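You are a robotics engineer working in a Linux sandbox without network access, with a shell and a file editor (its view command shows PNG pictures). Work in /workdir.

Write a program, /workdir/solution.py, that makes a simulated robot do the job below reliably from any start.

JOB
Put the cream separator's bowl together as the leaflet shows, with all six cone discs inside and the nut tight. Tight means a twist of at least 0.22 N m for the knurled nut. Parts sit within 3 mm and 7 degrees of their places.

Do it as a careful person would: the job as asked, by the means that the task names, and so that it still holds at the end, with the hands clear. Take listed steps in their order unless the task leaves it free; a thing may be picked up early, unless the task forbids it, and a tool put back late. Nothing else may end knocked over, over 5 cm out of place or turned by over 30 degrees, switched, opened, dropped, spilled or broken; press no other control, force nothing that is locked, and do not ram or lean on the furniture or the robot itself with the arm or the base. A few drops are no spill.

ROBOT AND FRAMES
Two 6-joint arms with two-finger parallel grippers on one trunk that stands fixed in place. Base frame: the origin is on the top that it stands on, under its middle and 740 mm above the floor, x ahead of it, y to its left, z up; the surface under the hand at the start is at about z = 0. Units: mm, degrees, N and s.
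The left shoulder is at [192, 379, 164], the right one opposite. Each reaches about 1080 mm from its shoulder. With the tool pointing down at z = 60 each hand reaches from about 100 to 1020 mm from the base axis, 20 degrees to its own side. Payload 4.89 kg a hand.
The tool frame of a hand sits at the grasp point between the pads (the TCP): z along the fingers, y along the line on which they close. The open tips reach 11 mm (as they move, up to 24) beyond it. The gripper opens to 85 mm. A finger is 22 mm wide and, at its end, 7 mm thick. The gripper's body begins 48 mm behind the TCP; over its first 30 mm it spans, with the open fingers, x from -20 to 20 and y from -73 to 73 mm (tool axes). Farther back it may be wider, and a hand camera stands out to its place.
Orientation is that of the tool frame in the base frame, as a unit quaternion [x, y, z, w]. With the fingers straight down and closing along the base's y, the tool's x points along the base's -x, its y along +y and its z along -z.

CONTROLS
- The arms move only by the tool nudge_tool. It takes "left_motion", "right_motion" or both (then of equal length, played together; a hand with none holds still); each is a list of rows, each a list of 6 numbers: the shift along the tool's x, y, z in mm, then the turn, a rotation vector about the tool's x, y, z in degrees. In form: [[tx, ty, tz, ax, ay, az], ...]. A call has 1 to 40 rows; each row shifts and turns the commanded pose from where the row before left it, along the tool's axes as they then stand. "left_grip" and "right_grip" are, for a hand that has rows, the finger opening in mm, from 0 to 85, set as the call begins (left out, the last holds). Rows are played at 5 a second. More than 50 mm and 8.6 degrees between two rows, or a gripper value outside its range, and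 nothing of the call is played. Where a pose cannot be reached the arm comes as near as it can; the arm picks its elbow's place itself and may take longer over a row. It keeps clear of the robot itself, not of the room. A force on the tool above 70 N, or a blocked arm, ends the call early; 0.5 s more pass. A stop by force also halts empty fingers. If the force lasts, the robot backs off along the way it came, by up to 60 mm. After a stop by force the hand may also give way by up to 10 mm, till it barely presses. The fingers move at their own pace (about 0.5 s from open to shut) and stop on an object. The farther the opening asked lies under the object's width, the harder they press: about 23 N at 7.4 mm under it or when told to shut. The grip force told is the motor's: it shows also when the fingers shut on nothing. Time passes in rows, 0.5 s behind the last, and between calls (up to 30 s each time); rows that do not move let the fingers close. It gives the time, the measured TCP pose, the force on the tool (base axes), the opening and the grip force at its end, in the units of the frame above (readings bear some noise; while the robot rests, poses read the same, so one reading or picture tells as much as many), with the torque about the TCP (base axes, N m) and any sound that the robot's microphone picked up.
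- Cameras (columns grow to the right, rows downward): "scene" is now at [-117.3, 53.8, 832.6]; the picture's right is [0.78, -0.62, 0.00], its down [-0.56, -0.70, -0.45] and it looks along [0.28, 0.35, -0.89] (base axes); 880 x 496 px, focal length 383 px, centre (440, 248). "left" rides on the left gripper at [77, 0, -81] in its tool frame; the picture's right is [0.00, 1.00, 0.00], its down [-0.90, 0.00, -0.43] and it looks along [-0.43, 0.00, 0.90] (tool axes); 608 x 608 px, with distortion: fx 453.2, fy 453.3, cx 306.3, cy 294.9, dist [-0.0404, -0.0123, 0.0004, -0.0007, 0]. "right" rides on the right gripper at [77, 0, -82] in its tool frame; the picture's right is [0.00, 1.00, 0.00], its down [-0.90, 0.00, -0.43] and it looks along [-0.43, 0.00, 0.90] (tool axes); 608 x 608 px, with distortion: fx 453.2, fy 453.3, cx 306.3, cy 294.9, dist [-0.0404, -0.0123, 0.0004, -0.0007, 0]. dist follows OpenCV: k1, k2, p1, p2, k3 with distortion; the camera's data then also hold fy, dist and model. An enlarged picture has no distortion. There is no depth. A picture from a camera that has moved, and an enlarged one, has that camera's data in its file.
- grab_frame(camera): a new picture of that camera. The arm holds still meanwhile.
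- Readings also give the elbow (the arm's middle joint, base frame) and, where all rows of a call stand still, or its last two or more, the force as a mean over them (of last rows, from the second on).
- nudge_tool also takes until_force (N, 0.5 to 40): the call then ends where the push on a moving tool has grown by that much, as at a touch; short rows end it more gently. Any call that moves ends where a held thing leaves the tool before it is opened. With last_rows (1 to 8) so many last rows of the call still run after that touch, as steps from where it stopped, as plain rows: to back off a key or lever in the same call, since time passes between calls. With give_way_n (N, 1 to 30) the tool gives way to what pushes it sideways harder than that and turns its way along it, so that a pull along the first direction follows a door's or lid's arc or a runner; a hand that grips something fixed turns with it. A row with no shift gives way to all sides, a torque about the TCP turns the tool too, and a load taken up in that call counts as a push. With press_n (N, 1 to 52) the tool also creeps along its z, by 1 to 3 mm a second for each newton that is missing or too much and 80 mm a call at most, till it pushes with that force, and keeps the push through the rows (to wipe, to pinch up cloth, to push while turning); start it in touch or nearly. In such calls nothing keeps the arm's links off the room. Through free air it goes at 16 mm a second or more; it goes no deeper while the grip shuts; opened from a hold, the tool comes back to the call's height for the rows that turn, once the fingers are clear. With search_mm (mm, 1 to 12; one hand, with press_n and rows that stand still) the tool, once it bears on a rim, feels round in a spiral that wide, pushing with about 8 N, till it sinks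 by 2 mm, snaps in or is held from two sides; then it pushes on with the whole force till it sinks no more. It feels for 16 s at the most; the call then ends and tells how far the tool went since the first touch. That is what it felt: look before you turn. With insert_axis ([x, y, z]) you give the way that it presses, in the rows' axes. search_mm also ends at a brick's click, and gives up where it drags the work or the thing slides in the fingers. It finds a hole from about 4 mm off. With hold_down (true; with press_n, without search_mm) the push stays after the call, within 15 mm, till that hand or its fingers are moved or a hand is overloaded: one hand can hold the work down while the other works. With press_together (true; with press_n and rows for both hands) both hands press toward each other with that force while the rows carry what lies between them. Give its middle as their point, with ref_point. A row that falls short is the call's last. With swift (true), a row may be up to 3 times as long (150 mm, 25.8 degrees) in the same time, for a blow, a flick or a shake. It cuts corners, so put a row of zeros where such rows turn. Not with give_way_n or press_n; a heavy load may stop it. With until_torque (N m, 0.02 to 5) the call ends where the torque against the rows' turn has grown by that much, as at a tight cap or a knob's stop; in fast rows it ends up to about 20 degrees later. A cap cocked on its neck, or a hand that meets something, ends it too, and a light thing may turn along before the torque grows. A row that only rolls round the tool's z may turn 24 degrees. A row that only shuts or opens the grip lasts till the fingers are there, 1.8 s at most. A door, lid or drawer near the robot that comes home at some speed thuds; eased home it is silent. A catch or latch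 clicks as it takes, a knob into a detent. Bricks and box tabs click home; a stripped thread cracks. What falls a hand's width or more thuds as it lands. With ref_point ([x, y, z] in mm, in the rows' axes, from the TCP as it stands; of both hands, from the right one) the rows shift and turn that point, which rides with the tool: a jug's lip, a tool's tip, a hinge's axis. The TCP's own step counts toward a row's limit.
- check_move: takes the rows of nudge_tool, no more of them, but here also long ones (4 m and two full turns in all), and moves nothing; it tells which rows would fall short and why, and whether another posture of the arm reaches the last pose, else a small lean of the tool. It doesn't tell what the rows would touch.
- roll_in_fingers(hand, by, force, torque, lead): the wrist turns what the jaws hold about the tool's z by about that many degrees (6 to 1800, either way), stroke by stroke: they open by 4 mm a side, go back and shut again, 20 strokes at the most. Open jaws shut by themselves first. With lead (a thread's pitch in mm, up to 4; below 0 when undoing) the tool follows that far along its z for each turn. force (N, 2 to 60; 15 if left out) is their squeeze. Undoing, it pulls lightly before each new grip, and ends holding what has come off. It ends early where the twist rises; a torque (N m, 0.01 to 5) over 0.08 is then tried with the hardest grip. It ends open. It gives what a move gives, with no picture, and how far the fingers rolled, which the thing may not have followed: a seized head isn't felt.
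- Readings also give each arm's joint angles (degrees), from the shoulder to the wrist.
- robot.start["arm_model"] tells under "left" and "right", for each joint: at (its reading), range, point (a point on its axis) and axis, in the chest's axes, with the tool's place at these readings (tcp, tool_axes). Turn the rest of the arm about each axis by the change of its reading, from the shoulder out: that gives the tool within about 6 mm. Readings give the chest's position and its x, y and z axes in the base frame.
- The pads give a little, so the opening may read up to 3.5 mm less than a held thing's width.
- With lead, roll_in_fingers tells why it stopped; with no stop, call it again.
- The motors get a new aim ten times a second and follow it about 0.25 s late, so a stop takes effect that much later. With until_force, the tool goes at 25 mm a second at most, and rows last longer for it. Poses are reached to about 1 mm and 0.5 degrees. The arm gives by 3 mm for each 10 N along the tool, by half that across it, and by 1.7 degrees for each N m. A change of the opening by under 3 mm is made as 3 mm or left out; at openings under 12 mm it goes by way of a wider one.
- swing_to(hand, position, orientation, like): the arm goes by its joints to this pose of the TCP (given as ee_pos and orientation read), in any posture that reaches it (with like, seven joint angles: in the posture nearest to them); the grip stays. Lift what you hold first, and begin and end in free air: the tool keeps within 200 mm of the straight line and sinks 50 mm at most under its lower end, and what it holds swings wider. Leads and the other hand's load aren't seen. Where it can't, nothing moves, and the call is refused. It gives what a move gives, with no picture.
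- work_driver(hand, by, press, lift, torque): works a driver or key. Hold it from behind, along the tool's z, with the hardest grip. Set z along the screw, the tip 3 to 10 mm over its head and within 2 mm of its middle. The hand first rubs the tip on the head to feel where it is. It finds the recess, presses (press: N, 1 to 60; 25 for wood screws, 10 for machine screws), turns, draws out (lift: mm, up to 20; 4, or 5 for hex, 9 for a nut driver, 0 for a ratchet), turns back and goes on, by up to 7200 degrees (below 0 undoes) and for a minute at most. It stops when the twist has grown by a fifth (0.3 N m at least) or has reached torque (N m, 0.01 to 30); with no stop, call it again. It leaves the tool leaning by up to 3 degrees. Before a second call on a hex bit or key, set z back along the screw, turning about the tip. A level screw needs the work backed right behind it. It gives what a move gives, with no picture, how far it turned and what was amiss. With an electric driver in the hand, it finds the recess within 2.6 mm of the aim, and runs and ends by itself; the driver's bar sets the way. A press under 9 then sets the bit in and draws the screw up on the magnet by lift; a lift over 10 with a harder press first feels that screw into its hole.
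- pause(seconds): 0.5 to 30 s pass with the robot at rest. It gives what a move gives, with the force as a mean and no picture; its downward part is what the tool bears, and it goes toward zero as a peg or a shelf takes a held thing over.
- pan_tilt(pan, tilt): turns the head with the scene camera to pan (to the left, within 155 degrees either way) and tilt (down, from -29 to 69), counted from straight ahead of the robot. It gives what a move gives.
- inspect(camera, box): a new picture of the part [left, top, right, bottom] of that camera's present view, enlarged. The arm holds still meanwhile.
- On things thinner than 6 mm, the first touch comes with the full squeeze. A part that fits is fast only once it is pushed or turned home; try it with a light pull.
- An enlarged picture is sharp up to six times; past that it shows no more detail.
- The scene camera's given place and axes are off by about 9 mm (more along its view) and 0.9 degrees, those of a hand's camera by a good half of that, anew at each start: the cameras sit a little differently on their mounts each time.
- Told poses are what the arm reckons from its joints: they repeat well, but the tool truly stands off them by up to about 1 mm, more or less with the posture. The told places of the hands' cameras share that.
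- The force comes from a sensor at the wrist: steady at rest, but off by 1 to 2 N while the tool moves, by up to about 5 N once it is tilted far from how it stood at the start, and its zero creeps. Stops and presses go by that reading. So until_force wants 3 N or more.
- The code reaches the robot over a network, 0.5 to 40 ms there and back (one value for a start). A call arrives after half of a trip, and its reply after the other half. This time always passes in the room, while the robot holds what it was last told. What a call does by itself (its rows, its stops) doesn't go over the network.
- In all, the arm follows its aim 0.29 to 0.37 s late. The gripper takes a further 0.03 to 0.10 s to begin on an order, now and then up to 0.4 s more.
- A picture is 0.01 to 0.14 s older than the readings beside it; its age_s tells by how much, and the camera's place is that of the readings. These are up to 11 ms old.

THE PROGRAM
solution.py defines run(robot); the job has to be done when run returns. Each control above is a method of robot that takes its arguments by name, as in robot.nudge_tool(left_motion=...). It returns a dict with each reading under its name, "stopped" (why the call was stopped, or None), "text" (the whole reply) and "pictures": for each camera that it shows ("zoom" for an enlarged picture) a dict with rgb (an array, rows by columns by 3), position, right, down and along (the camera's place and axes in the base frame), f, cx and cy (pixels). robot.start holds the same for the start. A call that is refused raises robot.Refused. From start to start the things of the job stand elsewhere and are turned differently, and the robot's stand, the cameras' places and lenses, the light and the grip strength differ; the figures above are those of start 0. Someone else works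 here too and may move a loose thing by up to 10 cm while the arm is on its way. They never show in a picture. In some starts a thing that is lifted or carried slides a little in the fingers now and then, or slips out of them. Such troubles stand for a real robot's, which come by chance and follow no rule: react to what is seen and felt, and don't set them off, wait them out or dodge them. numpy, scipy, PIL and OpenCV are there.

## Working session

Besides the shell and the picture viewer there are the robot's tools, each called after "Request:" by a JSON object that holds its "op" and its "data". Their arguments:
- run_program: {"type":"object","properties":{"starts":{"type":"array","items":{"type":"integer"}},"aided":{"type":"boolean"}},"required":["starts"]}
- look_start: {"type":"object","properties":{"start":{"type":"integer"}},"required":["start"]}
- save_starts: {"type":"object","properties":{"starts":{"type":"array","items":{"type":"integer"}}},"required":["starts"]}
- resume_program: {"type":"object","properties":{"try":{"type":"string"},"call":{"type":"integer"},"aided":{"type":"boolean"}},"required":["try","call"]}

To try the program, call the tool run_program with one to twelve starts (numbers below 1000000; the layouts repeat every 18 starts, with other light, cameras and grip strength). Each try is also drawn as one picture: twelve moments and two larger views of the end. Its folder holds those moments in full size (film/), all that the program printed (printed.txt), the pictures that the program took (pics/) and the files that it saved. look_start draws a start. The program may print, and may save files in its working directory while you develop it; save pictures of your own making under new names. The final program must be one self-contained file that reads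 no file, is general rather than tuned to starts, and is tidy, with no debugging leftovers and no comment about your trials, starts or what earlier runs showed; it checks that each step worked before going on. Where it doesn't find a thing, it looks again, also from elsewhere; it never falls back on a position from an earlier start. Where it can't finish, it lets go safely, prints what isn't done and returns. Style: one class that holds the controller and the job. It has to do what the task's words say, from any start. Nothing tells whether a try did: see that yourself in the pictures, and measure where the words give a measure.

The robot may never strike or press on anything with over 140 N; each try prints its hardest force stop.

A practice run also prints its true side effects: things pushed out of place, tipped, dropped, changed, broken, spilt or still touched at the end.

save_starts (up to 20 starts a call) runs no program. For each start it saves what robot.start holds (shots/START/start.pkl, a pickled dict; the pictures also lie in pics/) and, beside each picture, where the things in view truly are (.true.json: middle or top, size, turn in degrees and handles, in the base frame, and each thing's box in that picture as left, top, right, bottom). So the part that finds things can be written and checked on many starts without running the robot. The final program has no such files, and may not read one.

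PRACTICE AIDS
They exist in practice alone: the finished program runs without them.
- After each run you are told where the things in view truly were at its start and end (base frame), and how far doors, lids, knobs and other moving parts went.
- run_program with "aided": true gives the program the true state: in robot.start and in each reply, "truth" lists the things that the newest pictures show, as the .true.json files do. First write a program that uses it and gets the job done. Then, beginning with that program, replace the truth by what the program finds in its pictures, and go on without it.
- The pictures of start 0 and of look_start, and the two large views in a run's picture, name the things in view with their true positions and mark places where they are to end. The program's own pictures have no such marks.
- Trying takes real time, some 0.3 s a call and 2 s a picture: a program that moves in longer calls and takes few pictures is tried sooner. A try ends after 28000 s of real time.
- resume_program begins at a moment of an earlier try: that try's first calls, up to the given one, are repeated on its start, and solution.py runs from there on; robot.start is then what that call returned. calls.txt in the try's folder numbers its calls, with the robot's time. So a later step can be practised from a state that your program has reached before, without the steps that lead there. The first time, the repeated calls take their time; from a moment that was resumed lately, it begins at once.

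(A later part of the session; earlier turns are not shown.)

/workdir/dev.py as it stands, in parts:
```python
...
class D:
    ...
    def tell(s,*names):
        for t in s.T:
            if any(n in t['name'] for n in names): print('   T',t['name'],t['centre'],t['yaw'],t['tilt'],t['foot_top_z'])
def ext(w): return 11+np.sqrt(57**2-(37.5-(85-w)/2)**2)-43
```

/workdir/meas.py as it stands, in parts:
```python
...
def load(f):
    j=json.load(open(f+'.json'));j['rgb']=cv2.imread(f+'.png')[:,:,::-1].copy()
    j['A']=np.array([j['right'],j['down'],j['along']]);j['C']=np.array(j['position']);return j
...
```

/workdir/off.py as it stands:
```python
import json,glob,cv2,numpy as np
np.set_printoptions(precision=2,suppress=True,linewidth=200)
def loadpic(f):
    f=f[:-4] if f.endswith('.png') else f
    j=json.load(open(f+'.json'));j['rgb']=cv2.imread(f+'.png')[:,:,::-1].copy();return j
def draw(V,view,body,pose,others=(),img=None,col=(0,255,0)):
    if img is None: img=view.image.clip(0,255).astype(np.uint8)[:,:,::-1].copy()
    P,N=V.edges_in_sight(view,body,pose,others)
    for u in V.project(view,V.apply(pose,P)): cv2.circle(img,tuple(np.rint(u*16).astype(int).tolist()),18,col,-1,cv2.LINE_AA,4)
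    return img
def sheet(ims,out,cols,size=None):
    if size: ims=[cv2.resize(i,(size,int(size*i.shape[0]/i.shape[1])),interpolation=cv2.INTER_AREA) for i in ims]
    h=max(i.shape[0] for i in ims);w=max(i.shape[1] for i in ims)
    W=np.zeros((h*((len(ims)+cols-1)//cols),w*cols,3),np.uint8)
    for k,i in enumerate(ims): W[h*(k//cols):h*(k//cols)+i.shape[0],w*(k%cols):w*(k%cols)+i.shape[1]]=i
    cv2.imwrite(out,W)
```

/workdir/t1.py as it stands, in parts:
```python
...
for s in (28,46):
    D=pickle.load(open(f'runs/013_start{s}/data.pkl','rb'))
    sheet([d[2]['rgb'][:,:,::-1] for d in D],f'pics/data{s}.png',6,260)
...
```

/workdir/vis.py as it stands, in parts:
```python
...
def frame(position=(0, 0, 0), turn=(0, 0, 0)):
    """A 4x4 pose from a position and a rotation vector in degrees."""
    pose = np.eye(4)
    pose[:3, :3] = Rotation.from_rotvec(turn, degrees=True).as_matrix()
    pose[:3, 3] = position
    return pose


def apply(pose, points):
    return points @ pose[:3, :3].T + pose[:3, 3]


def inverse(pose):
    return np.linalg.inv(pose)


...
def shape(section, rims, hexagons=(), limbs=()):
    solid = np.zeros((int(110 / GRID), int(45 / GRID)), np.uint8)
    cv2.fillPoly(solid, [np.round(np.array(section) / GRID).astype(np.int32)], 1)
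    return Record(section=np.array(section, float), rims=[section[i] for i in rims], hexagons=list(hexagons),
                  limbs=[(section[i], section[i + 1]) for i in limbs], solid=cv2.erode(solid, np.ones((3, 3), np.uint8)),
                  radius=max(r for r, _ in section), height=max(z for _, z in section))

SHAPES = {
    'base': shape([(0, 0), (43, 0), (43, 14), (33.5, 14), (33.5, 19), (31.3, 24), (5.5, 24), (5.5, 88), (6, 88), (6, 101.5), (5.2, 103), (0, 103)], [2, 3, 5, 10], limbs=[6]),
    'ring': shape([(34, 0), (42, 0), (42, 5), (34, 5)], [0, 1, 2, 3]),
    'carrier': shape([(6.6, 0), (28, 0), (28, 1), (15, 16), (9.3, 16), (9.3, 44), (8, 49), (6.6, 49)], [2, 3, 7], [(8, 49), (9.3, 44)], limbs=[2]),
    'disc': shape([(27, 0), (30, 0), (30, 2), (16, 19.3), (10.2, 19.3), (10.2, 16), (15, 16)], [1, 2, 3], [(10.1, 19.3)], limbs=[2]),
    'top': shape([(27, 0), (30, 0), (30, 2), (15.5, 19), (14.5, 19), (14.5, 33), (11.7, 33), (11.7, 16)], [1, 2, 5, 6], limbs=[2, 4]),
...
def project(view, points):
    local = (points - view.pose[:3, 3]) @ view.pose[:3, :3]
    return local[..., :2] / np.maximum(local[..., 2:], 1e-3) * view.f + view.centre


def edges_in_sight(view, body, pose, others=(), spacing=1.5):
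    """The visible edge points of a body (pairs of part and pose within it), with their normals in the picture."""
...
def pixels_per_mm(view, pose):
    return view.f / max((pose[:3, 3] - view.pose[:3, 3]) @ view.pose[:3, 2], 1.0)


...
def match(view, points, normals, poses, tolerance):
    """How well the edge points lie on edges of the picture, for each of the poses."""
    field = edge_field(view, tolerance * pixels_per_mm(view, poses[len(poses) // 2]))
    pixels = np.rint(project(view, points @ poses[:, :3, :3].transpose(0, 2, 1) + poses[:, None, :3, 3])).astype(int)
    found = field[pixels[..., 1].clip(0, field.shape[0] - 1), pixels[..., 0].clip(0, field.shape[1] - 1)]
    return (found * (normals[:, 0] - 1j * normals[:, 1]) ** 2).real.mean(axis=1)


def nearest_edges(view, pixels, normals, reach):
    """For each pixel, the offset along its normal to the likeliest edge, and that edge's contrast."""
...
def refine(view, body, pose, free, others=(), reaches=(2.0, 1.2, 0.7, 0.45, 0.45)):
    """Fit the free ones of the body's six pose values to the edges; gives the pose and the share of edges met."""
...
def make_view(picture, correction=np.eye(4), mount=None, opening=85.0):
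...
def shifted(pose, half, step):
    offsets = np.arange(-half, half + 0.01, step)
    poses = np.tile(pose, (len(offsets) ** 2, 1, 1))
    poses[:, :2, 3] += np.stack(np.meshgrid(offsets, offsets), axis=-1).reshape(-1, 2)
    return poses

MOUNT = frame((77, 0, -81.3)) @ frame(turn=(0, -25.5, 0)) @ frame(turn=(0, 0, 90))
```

View /workdir/pics/data28.png

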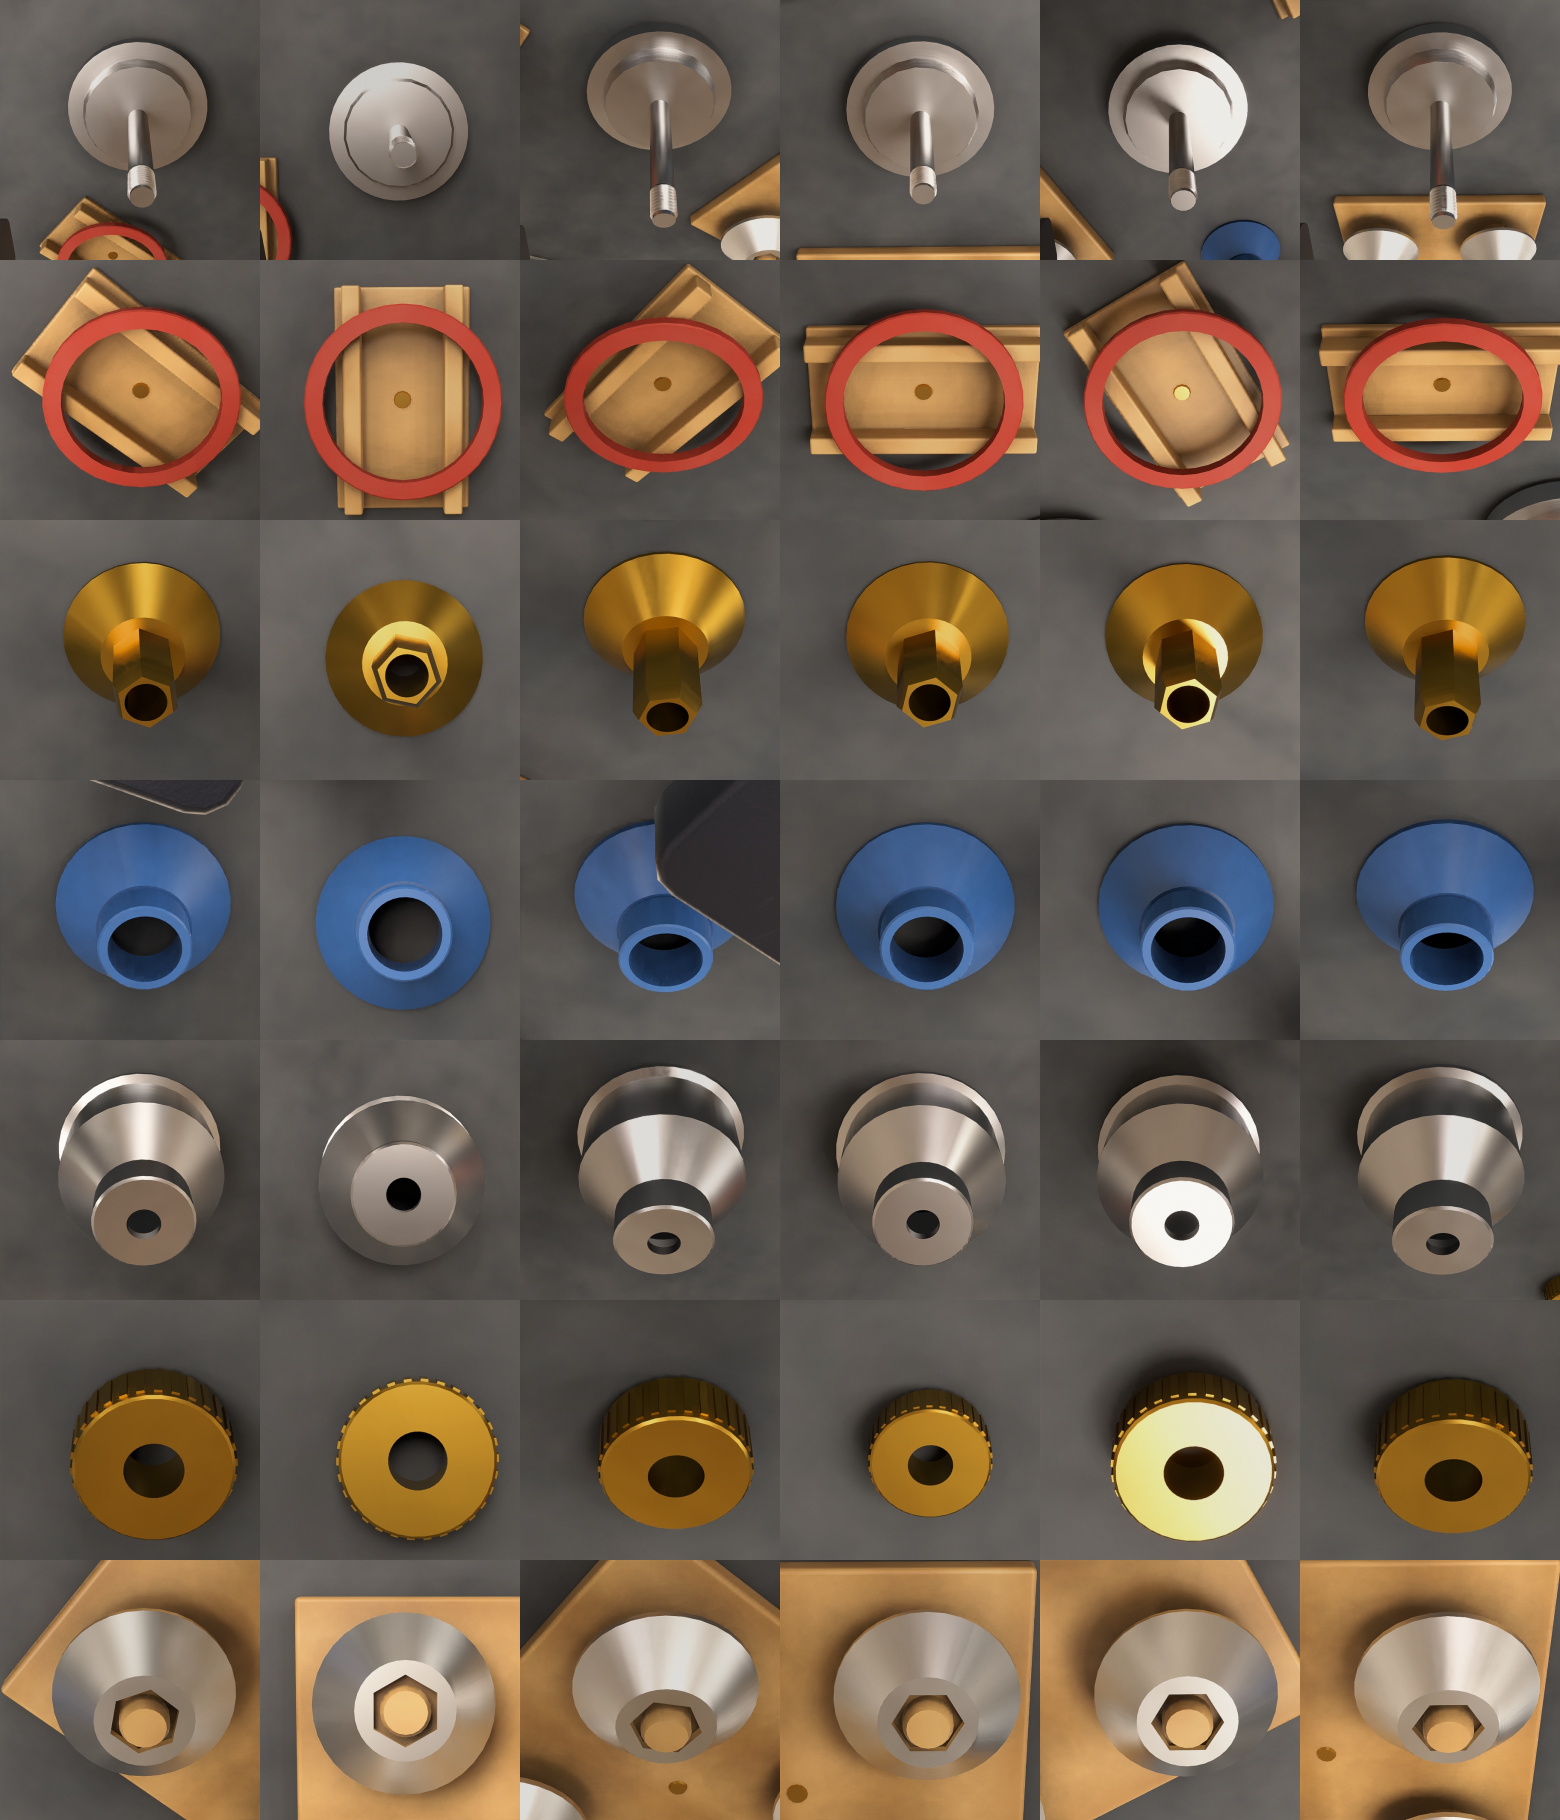

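```bash
cd /workdir; cat > t2.py <<'E'
import pickle,numpy as np,cv2,time
from off import *
import vis as V
from scipy.spatial.transform import Rotation as Rot
print(V.MOUNT)
for s in (28,46):
    D=pickle.load(open(f'runs/013_start{s}/data.pkl','rb'))
    ims=[]
    for key,t,pic,last in D:
        view=V.make_view(pic,mount=V.MOUNT)
        T=V.frame(last['right_ee_pos']);T[:3,:3]=Rot.from_quat(last['right_orientation']).as_matrix()
        M=V.inverse(T)@view.told
        pose=V.frame((*t['centre'][:2],t['foot_top_z'][0]),(0,0,t['yaw']))
        body=[(V.SHAPES[key],np.eye(4))]
        t0=time.time()
        P,N=V.edges_in_sight(view,body,pose)
        ps=V.shifted(pose,12,1.0)
        sc=V.match(view,P,N,ps,1.0)
        p1=ps[sc.argmax()]
        free=(0,1,2,5) if key in('disc','carrier') else (0,1,2)
        p2,sup=V.refine(view,body,p1,free)
        print(key,'%.2f %.2f'%(sc.max(),sup),p2[:3,3]-pose[:3,3],'%.1f'%np.degrees(np.arctan2(*(V.inverse(pose)@p2)[1::-1,0])),'%.2fs'%(time.time()-t0), M[:3,3], Rot.from_matrix(V.MOUNT[:3,:3].T@M[:3,:3]).as_rotvec(degrees=True))
        ims.append(draw(V,view,body,p2))
    sheet(ims,f'pics/fit{s}.png',6,320)
E
python3 t2.py
```

```text
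[[  0.    -0.9   -0.43  77.  ]
 [  1.     0.     0.     0.  ]
 [  0.    -0.43   0.9  -81.3 ]
 [  0.     0.     0.     1.  ]]
base 0.85 0.72 [ 6.36 -1.93 -1.1 ] -0.0 0.08s [ 77.27  -0.66 -81.62] [ 0.08 -0.07 -0.2 ]
base 0.85 0.82 [ 4.55  4.68 -3.08] -0.0 0.06s [ 77.75  -0.15 -81.28] [-0.01 -0.06 -0.01]
base 0.80 0.78 [0.28 7.72 0.81] -0.0 0.06s [ 77.83   0.67 -81.7 ] [ 0.02 -0.01 -0.13]
base 0.87 0.81 [-6.64  6.99 -1.16] -0.0 0.06s [ 76.92   1.   -81.79] [ 0.1   0.01 -0.1 ]
base 0.86 0.71 [-10.15  -0.74  -0.88] -0.0 0.06s [ 75.85   0.49 -81.37] [ 0.04  0.08 -0.02]
base 0.83 0.79 [-6.6   6.79  1.11] -0.0 0.06s [ 76.68   0.88 -81.75] [ 0.06  0.08 -0.03]
ring 0.91 0.79 [ 6.55 -2.47 -0.65] 0.0 0.06s [ 77.54  -0.49 -81.26] [-0.11 -0.12 -0.08]
ring 0.93 0.81 [ 4.9   4.46 -2.6 ] 0.0 0.06s [ 77.74  -0.03 -81.26] [ 0.01 -0.13 -0.21]
ring 0.91 0.70 [0.07 7.67 1.18] 0.0 0.06s [ 77.63   0.88 -81.93] [ 0.05 -0.05 -0.11]
ring 0.92 0.77 [-6.51  6.23 -0.44] 0.0 0.06s [ 77.2    0.92 -81.7 ] [ 0.1   0.03 -0.08]
ring 0.91 0.77 [-9.68 -1.56 -0.53] 0.0 0.06s [ 76.36   0.7  -81.38] [ 0.07  0.13 -0.01]
ring 0.91 0.67 [-6.37  6.11  1.33] 0.0 0.06s [ 77.     0.8  -81.64] [ 0.08  0.12 -0.05]
carrier 0.75 0.43 [ 5.34 -1.58  2.14] -0.8 0.05s [ 77.21  -1.3  -81.66] [-0.06  0.02 -0.17]
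carrier 0.93 0.46 [3.83 4.1  5.55] 0.6 0.05s [ 77.73  -0.3  -81.2 ] [ 0.04 -0.07 -0.15]
carrier 0.73 0.48 [-1.38  6.46  2.63] -2.2 0.06s [ 77.54   0.94 -81.63] [ 0.07 -0.07 -0.12]
carrier 0.79 0.39 [-6.46  3.01  5.84] 1.6 0.06s [ 77.     0.99 -81.7 ] [ 0.05 -0.02 -0.02]
carrier 0.83 0.48 [-8.35 -2.36  2.63] 4.3 0.05s [ 76.12   0.9  -81.44] [-0.02  0.14  0.02]
carrier 0.74 0.50 [-6.46  3.93  2.89] -2.9 0.06s [ 77.32   0.81 -81.63] [ 0.15  0.18 -0.01]
top 0.95 0.68 [1.29 4.79 3.98] 0.0 0.06s [ 77.7   -0.2  -81.44] [-0.02  0.01 -0.17]
top 0.96 0.77 [4.21 3.73 5.15] 0.0 0.07s [ 77.66   0.26 -81.31] [ 0.13 -0.16 -0.03]
top 0.68 0.47 [-1.48  4.59  4.64] 0.0 0.07s [ 77.56   0.43 -82.01] [ 0.06 -0.04 -0.13]
top 0.94 0.69 [-5.88  2.29  5.5 ] 0.0 0.06s [ 76.94   0.67 -81.68] [ 0.14  0.08 -0.11]
top 0.95 0.56 [-6.98 -3.48  4.22] 0.0 0.06s [ 76.39   0.63 -81.87] [0.12 0.13 0.  ]
top 0.93 0.60 [-6.05  2.15  4.34] 0.0 0.06s [ 77.15   0.8  -81.51] [ 0.03  0.09 -0.02]
hood 0.88 0.57 [4.61 0.33 4.55] -0.0 0.06s [ 77.32  -0.96 -81.56] [-0.    0.   -0.06]
hood 0.88 0.67 [4.31 4.63 2.49] -0.0 0.06s [ 77.73  -0.11 -81.5 ] [ 0.17 -0.07 -0.1 ]
hood 0.85 0.51 [-2.9   5.26  4.74] -0.0 0.07s [ 77.72   0.29 -81.59] [ 0.13  0.14 -0.13]
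hood 0.87 0.57 [-5.85  2.54  6.83] -0.0 0.07s [ 76.8    0.86 -81.6 ] [ 0.1   0.1  -0.04]
hood 0.89 0.63 [-6.64 -2.34  4.36] -0.0 0.06s [ 76.23   0.57 -81.7 ] [ 0.04  0.14 -0.06]
hood 0.87 0.52 [-5.77  2.13  4.78] -0.0 0.07s [ 77.16   0.52 -81.69] [ 0.16  0.13 -0.05]
nut 0.84 0.97 [ 6.73 -2.06 -0.36] -0.0 0.06s [ 76.94  -0.58 -81.33] [ 0.01 -0.03 -0.06]
nut 0.79 0.99 [ 4.82  4.89 -2.38] -0.0 0.06s [ 78.1    0.01 -81.06] [-0.01 -0.14 -0.16]
nut 0.87 0.97 [0.55 8.06 1.48] -0.0 0.06s [ 77.64   0.49 -81.8 ] [ 0.05  0.01 -0.05]
nut 0.81 0.93 [-6.37  6.52 -0.36] -0.0 0.05s [ 77.04   1.2  -81.28] [ 0.06  0.01 -0.  ]
nut 0.80 0.89 [-9.26 -1.07  0.14] -0.0 0.06s [ 76.18   0.75 -81.61] [-0.02  0.07 -0.07]
nut 0.85 0.93 [-6.3   6.26  1.4 ] -0.0 0.06s [ 77.36   1.12 -81.52] [ 0.1   0.05 -0.04]
disc 0.84 0.66 [ 4.9  -0.32  5.41] 0.6 0.06s [ 77.13  -0.68 -81.56] [-0.01  0.04 -0.13]
disc 0.88 0.55 [3.97 3.89 3.95] -0.3 0.06s [ 77.91   0.15 -81.12] [-0.02 -0.12 -0.08]
disc 0.84 0.67 [-2.75  4.44  5.89] 0.3 0.06s [ 77.68   0.43 -81.85] [ 0.06  0.01 -0.07]
disc 0.78 0.64 [-6.4   1.89  7.46] 0.5 0.06s [ 77.14   1.02 -81.64] [0.13 0.1  0.02]
disc 0.89 0.62 [-6.93 -2.73  5.34] 0.4 0.06s [ 76.07   0.54 -81.43] [0.04 0.09 0.02]
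disc 0.83 0.71 [-6.26  1.47  6.09] 0.0 0.06s [ 77.01   0.98 -81.55] [ 0.05  0.07 -0.01]
base 0.06 0.13 [-10.11 -11.75   0.93] -0.0 0.05s [ 76.14   0.01 -81.82] [-0.04  0.08  0.03]
base 0.05 0.03 [-12.16  12.     1.03] -0.0 0.05s [ 76.59  -0.64 -81.59] [-0.08  0.07 -0.08]
base 0.02 0.07 [-5.27 11.97  0.52] -0.0 0.05s [ 76.97  -0.85 -81.8 ] [-0.11  0.02 -0.05]
base 0.06 0.03 [ 2.12 11.78  0.51] -0.0 0.05s [ 77.24  -0.2  -81.44] [ 0.12 -0.06 -0.08]
base 0.04 0.04 [12.07 10.1  -0.12] -0.0 0.05s [ 77.54   0.42 -81.98] [ 0.14 -0.04 -0.08]
base 0.06 0.06 [10.24  6.02  0.3 ] -0.0 0.05s [ 77.3   -0.35 -81.54] [ 0.06 -0.07 -0.01]
ring 0.91 0.81 [-4.08 -6.59 -0.27] 0.0 0.06s [ 76.08   0.03 -81.34] [-0.13  0.09 -0.06]
ring 0.92 0.80 [ 1.87 -8.75 -0.71] 0.0 0.06s [ 76.84  -0.8  -81.41] [-0.16  0.02 -0.15]
ring 0.89 0.63 [ 6.86 -6.03  0.14] 0.0 0.06s [ 77.01  -0.64 -81.76] [-0.07 -0.08 -0.03]
ring 0.91 0.77 [ 9.36  0.62 -0.44] 0.0 0.06s [ 77.49  -0.54 -81.31] [ 0.02 -0.03 -0.19]
ring 0.92 0.76 [ 3.87  6.51 -0.64] 0.0 0.06s [ 77.67   0.48 -81.62] [0.17 0.01 0.  ]
ring 0.90 0.68 [ 8.46  0.5  -0.16] 0.0 0.06s [ 77.47  -0.1  -81.73] [ 0.06 -0.02 -0.13]
carrier 0.76 0.40 [-5.53 -4.83  3.4 ] 1.0 0.05s [ 76.21  -0.15 -81.54] [-0.06  0.14  0.06]
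carrier 0.92 0.40 [ 1.32 -8.13  2.96] 0.2 0.05s [ 76.6   -0.47 -81.6 ] [-0.06 -0.03  0.03]
carrier 0.74 0.38 [ 3.69 -8.4   5.92] -1.2 0.05s [ 76.78  -0.94 -81.6 ] [-0.11 -0.07 -0.12]
carrier 0.75 0.39 [ 9.14 -1.31  3.49] 1.6 0.05s [ 77.32  -0.38 -81.59] [ 0.07 -0.1  -0.14]
carrier 0.83 0.40 [5.75 5.26 5.14] 2.1 0.05s [ 77.16   0.38 -81.83] [ 0.19 -0.12 -0.16]
carrier 0.75 0.47 [ 8.13 -0.95  1.53] -2.3 0.05s [ 76.93  -0.23 -81.84] [ 0.09 -0.08 -0.17]
top 0.95 0.59 [ 2.83 -7.9   4.01] 0.0 0.06s [ 76.93  -0.81 -81.47] [-0.16 -0.1  -0.01]
top 0.96 0.70 [ 1.34 -7.79  6.9 ] 0.0 0.05s [ 76.72  -0.67 -81.66] [-0.11 -0.04 -0.11]
top 0.65 0.47 [ 5.52 -6.66  2.81] 0.0 0.06s [ 77.07  -0.56 -81.35] [-0.02 -0.09 -0.1 ]
top 0.95 0.62 [ 9.34 -1.91  5.12] 0.0 0.06s [ 77.68   0.1  -81.55] [ 0.   -0.16 -0.04]
top 0.95 0.55 [5.38 5.79 2.81] 0.0 0.06s [ 77.51   0.39 -81.64] [ 0.1  -0.01 -0.09]
top 0.92 0.60 [ 8.87 -1.92  3.12] 0.0 0.06s [ 77.38  -0.35 -81.74] [ 0.05 -0.1  -0.12]
hood 0.89 0.56 [-5.94 -3.73  4.6 ] -0.0 0.06s [ 76.59  -0.33 -81.39] [-0.15  0.15 -0.07]
hood 0.88 0.63 [ 0.93 -8.01  5.32] -0.0 0.06s [ 76.57  -0.68 -81.55] [-0.09 -0.06 -0.03]
hood 0.86 0.49 [ 3.14 -8.19  3.85] -0.0 0.06s [ 77.27  -0.79 -81.26] [-0.15 -0.01 -0.11]
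hood 0.86 0.52 [ 8.98 -3.39  6.63] -0.0 0.06s [ 77.6   -0.64 -81.4 ] [ 0.   -0.01 -0.13]
hood 0.91 0.51 [6.03 4.52 4.06] -0.0 0.06s [ 77.26   0.38 -81.67] [ 0.24 -0.04 -0.04]
hood 0.86 0.48 [ 7.95 -3.44  3.41] -0.0 0.06s [ 77.42  -0.1  -81.68] [ 0.04 -0.14 -0.1 ]
nut 0.84 0.96 [-4.32 -6.14  0.07] -0.0 0.06s [ 76.11  -0.32 -81.74] [ 0.01  0.16 -0.02]
nut 0.80 0.96 [ 2.09 -8.3  -0.18] -0.0 0.06s [ 76.34  -0.8  -81.79] [-0.1   0.03 -0.03]
nut 0.87 0.93 [ 6.41 -6.15  0.53] -0.0 0.06s [ 77.22  -0.43 -81.4 ] [-0.05 -0.14 -0.09]
nut 0.81 0.91 [ 9.25  0.5  -0.15] -0.0 0.05s [ 77.22  -0.05 -81.59] [ 0.1  -0.06 -0.01]
nut 0.80 0.95 [ 4.11  6.79 -0.41] -0.0 0.06s [ 77.34   0.26 -81.3 ] [ 0.15 -0.06 -0.12]
nut 0.85 0.94 [8.69 0.41 0.68] -0.0 0.06s [ 77.17  -0.59 -82.06] [ 0.1   0.04 -0.16]
disc 0.84 0.64 [-5.73 -4.24  5.83] 0.1 0.06s [ 75.89  -0.49 -81.52] [-0.07  0.09 -0.01]
disc 0.88 0.53 [ 1.41 -8.09  6.04] 0.3 0.06s [ 76.37  -0.41 -81.73] [-0.1   0.01 -0.  ]
disc 0.83 0.65 [ 3.41 -8.35  4.96] -0.0 0.06s [ 77.19  -0.69 -81.6 ] [-0.06 -0.09 -0.08]
disc 0.80 0.65 [ 9.17 -3.16  8.04] 0.1 0.06s [ 77.3   -0.55 -81.8 ] [ 0.05 -0.12 -0.1 ]
disc 0.89 0.64 [6.07 5.04 5.55] -0.0 0.06s [ 77.61   0.51 -81.77] [ 0.09 -0.06 -0.05]
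disc 0.85 0.63 [ 8.33 -3.52  4.69] 0.4 0.06s [ 77.37  -0.18 -81.79] [ 0.04  0.01 -0.13]
```

View /workdir/pics/fit28.png

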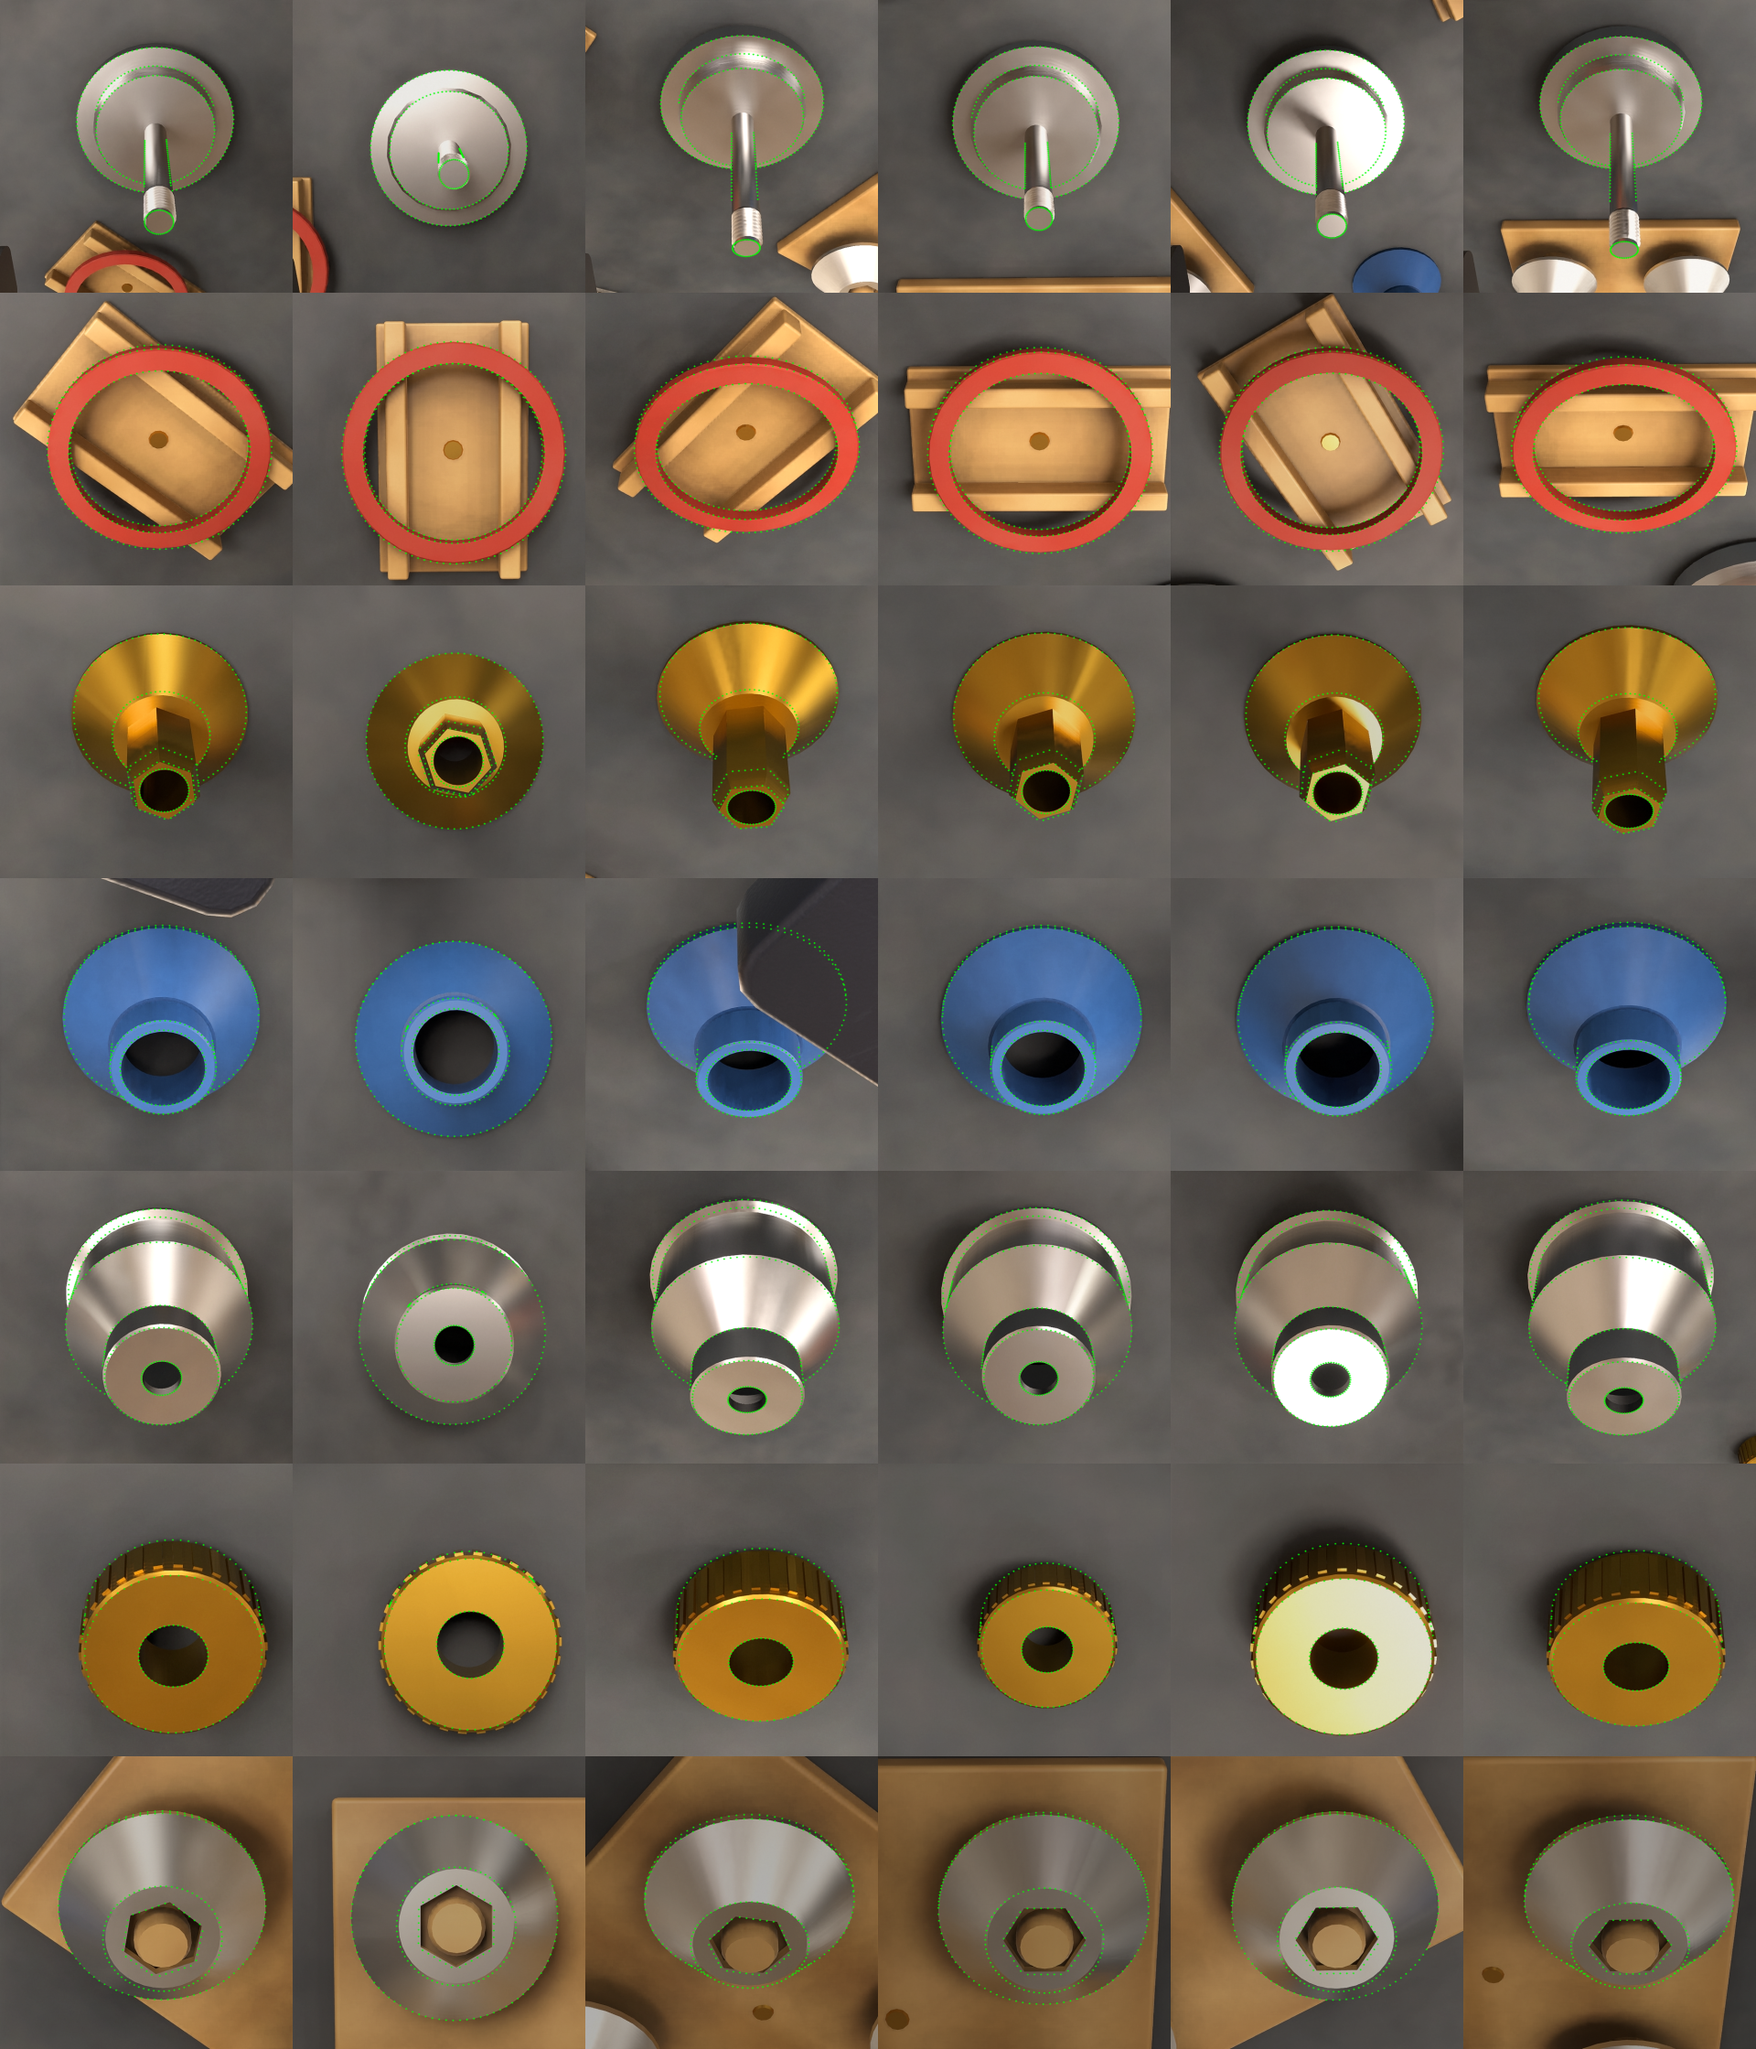

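```bash
cd /workdir; cat > t3.py <<'E'
import pickle,numpy as np,cv2,time
from off import *
import vis as V
from scipy.spatial.transform import Rotation as Rot
from scipy.optimize import least_squares
out={}
for src in ('cam','tool'):
  for s in (28,46):
    D=pickle.load(open(f'runs/013_start{s}/data.pkl','rb'))
    obs=[]
    for key,t,pic,last in D:
        if key not in('nut','ring','base') or (key=='base' and s==46): continue
        view=V.make_view(pic,mount=V.MOUNT)
        T=V.frame(last['right_ee_pos']);T[:3,:3]=Rot.from_quat(last['right_orientation']).as_matrix()
        pose=V.frame((*t['centre'][:2],t['foot_top_z'][0]),(0,0,t['yaw']))
        body=[(V.SHAPES[key],np.eye(4))]
        P,N=V.edges_in_sight(view,body,pose)
        ps=V.shifted(pose,12,1.0)
        p1=ps[V.match(view,P,N,ps,1.0).argmax()]
        p2,sup=V.refine(view,body,p1,(0,1,2))
        P,N=V.edges_in_sight(view,body,p2)
        px=V.project(view,V.apply(p2,P)); o,c=V.nearest_edges(view,px,N,2.5)
        k=c>3
        obs.append((key,view,pose,P[k],N[k],(px+N*o[:,None])[k],view.told if src=='cam' else T@V.MOUNT))
    keys=sorted({o[0] for o in obs})
    def res(x):
        C=V.frame(x[:3],x[3:6]);r=[]
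        for key,view,pose,P,N,px,told in obs:
            view.pose=told@C; p=pose.copy(); i=6+3*keys.index(key); p[:3,3]+=x[i:i+3]
            r.append(((V.project(view,V.apply(p,P))-px)*N).sum(1)/V.pixels_per_mm(view,p))
        return np.concatenate(r)
    f=least_squares(res,np.zeros(6+3*len(keys)));f=least_squares(res,f.x,loss='cauchy',f_scale=0.2)
    print(src,s,f.x[:6],dict(zip(keys,f.x[6:].reshape(-1,3))),'med',np.median(abs(f.fun)).round(3))
    out[src,s]=f.x[:6]
pickle.dump(out,open('calib.pkl','wb'))
E
python3 t3.py
```

```text
cam 28 [-4.63 -5.89 -3.26  0.03 -0.06  0.29] {'base': array([-1.75,  0.02, -0.49]), 'nut': array([-1.32, -0.06, -0.27]), 'ring': array([-1.49, -0.46, -0.41])} med 0.144
cam 46 [ 6.15 -0.35 -1.15  0.11  0.38  0.05] {'nut': array([ 1.06, -0.48, -0.  ]), 'ring': array([ 1.  , -0.82,  0.15])} med 0.141
tool 28 [-4.47 -5.36 -3.41  0.12 -0.07  0.2 ] {'base': array([-0.71,  0.27, -0.52]), 'nut': array([-0.21,  0.49, -0.31]), 'ring': array([-0.51,  0.12, -0.43])} med 0.152
tool 46 [ 5.97 -0.53 -1.12  0.04  0.47  0.08] {'nut': array([0.18, 0.24, 0.16]), 'ring': array([ 0.11,  0.06, -0.06])} med 0.14
```

```bash
cd /workdir; cat > t4.py <<'E'
import pickle,numpy as np,cv2,time
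from off import *
import vis as V
from scipy.spatial.transform import Rotation as Rot
from scipy.optimize import least_squares
cal=pickle.load(open('calib.pkl','rb'))
cal={28:(cal['cam',28],np.array([-1.4,-0.2,-0.35])),46:(cal['cam',46],np.array([1.0,-0.6,0.05]))}
data={}
for s in (28,46):
    D=pickle.load(open(f'runs/013_start{s}/data.pkl','rb'))
    C=V.frame(cal[s][0][:3],cal[s][0][3:])
    for key in V.SHAPES:
        if key=='base' and s==46: continue
        vs=[];ps=[]
        for k,t,pic,last in D:
            if k!=key: continue
            view=V.make_view(pic,C,mount=V.MOUNT)
            pose=V.frame(np.array((*t['centre'][:2],t['foot_top_z'][0]))+cal[s][1],(0,0,t['yaw']))
            p2,sup=V.refine(view,[(V.SHAPES[key],np.eye(4))],pose,(0,1))
            vs.append(view);ps.append(p2[:3,3])
        pose[:3,3]=np.mean(ps,0)
        print(s,key,pose[:3,3]-cal[s][1],t['centre'],t['foot_top_z'],t['size'],np.std(ps,0))
        data.setdefault(key,[]).extend((v,pose) for v in vs)
ims=[]
S=0.1
for key,L in data.items():
    sh=V.SHAPES[key]
    rr=np.arange(0,45,S);zz=np.arange(-3,sh.height+3,S)
    Rg,Zg=np.meshgrid(rr,zz);acc=np.zeros(Rg.shape,np.float32);n=np.zeros(Rg.shape,np.float32)
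    for view,pose in L:
        gx,gy=cv2.Scharr(view.smooth,-1,1,0)/32,cv2.Scharr(view.smooth,-1,0,1)/32
        g=np.sqrt(np.sqrt((gx**2+gy**2).sum(2)).clip(0,25))
        for a in np.radians(np.arange(0,360,12)):
            P=np.stack([Rg*np.cos(a),Rg*np.sin(a),Zg],-1)
            u=V.project(view,V.apply(pose,P)).astype(np.float32)
            acc+=cv2.remap(g,u[...,0],u[...,1],cv2.INTER_LINEAR)
    acc/=len(L)*30
    im=cv2.applyColorMap((acc/acc.max()*255).astype(np.uint8),cv2.COLORMAP_INFERNO)
    cv2.polylines(im,[np.round((sh.section+[0,3])/S).astype(np.int32)],True,(0,255,0),1)
    ims.append(im[::-1].copy())
    from scipy.ndimage import maximum_filter
    pk=np.argwhere((acc==maximum_filter(acc,9))&(acc>0.45*acc.max()))
    pk=sorted(pk,key=lambda p:-acc[tuple(p)])[:12]
    print(key,[(round(rr[j],1).item(),round(zz[i],1).item(),round(float(acc[i,j]),1)) for i,j in pk])
pickle.dump(data,open('views.pkl','wb'))
W=np.zeros((1100,1800,3),np.uint8)
for im,(x,y) in zip(ims,[(0,0),(450,0),(450,120),(450,700),(900,0),(1350,0),(900,450)]): W[y:y+im.shape[0],x:x+450]=im
cv2.imwrite('pics/acc.png',W)
E
python3 t4.py
```

```text
28 base [272.62  19.17  -0.  ] [224.0, 164.0, 36.0] [27.0, 46.0] [60.0, 60.0, 19.0] [0.06 0.21 0.  ]
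28 ring [339.91 -90.25  14.  ] [224.0, 164.0, 36.0] [27.0, 46.0] [60.0, 60.0, 19.0] [0.13 0.12 0.  ]
28 carrier [ 183.74 -111.4    -0.  ] [224.0, 164.0, 36.0] [27.0, 46.0] [60.0, 60.0, 19.0] [0.19 0.15 0.  ]
28 disc [223.98 163.42  27.  ] [224.0, 164.0, 36.0] [27.0, 46.0] [60.0, 60.0, 19.0] [0.2  0.29 0.  ]
28 top [139.46  37.17  -0.  ] [224.0, 164.0, 36.0] [27.0, 46.0] [60.0, 60.0, 19.0] [0.17 0.09 0.  ]
28 hood [ 372.1  -332.98   -0.  ] [224.0, 164.0, 36.0] [27.0, 46.0] [60.0, 60.0, 19.0] [0.47 0.42 0.  ]
28 nut [ 282.1  -204.83   -0.  ] [224.0, 164.0, 36.0] [27.0, 46.0] [60.0, 60.0, 19.0] [0.07 0.14 0.  ]
46 ring [339.99 -90.2   14.  ] [224.0, 164.0, 36.0] [27.0, 46.0] [60.0, 60.0, 19.0] [0.14 0.08 0.  ]
46 carrier [ 183.89 -110.95   -0.  ] [224.0, 164.0, 36.0] [27.0, 46.0] [60.0, 60.0, 19.0] [0.28 0.21 0.  ]
46 disc [224.   163.91  27.  ] [224.0, 164.0, 36.0] [27.0, 46.0] [60.0, 60.0, 19.0] [0.08 0.06 0.  ]
46 top [139.4   37.58  -0.  ] [224.0, 164.0, 36.0] [27.0, 46.0] [60.0, 60.0, 19.0] [0.25 0.24 0.  ]
46 hood [ 371.74 -333.18   -0.  ] [224.0, 164.0, 36.0] [27.0, 46.0] [60.0, 60.0, 19.0] [0.36 0.51 0.  ]
46 nut [ 282.05 -204.86   -0.  ] [224.0, 164.0, 36.0] [27.0, 46.0] [60.0, 60.0, 19.0] [0.13 0.18 0.  ]
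base [(43.0, 13.8, 4.8), (5.0, 103.0, 4.1), (5.9, 87.6, 3.9), (0.0, 35.5, 3.8), (0.0, 37.7, 3.7), (5.7, 23.8, 3.7), (0.0, 61.5, 3.6), (0.0, 50.1, 3.6), (0.0, 16.7, 3.5), (0.0, 48.5, 3.5), (0.0, 45.4, 3.4), (0.0, 54.5, 3.4)]
ring [(34.1, 5.0, 4.6), (41.9, 4.4, 4.5), (34.1, 0.1, 3.1), (0.0, -1.9, 2.7), (31.0, 5.3, 2.2), (26.1, 0.0, 2.2), (31.4, 0.7, 2.2), (27.9, 0.2, 2.1), (32.2, -0.7, 2.1), (27.6, -1.5, 2.1), (29.2, -2.5, 2.1), (30.3, 4.2, 2.1)]
carrier [(6.5, 49.1, 4.6), (29.0, 1.4, 3.6), (8.1, 49.1, 3.1), (14.8, 17.1, 3.1), (0.0, 36.7, 2.9), (0.0, 32.8, 2.4), (7.8, 51.9, 2.3), (0.0, 42.3, 2.3), (9.6, 46.0, 2.3), (10.5, 44.8, 2.2), (0.0, -2.5, 2.1), (9.9, 43.1, 2.1)]
disc [(31.0, 2.1, 3.4), (16.0, 19.1, 3.3), (10.1, 19.2, 3.2), (8.2, 20.2, 3.0), (0.0, 9.5, 3.0), (9.7, 17.9, 2.6), (0.0, -2.0, 2.6), (8.9, 20.9, 2.4), (0.0, 7.5, 2.2), (8.0, 15.0, 2.2), (0.0, -0.2, 2.2), (0.7, -0.8, 2.2)]
top [(11.7, 33.2, 4.8), (15.0, 32.5, 3.9), (31.0, 2.0, 3.7), (14.5, 33.3, 3.4), (0.0, 0.7, 2.7), (16.0, 19.2, 2.5), (0.0, 8.2, 2.5), (11.7, 16.1, 2.3), (0.0, 20.2, 2.3), (13.0, 35.9, 2.2)]
hood [(6.7, 72.1, 4.5), (20.4, 71.0, 4.1), (19.5, 72.2, 3.8), (0.0, 30.0, 3.3), (37.9, 35.9, 3.0), (0.9, 31.5, 3.0), (42.0, 3.2, 3.0), (0.0, 7.8, 3.0), (0.0, 10.0, 3.0), (0.0, 32.5, 2.9), (0.0, 60.1, 2.8), (20.4, 55.9, 2.8)]
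nut [(6.3, 15.1, 4.6), (17.6, 13.0, 4.1), (17.0, 14.3, 4.1), (16.4, 15.0, 3.9), (0.0, 1.9, 2.3), (17.2, 0.8, 2.1), (0.0, 8.0, 2.1)]
```

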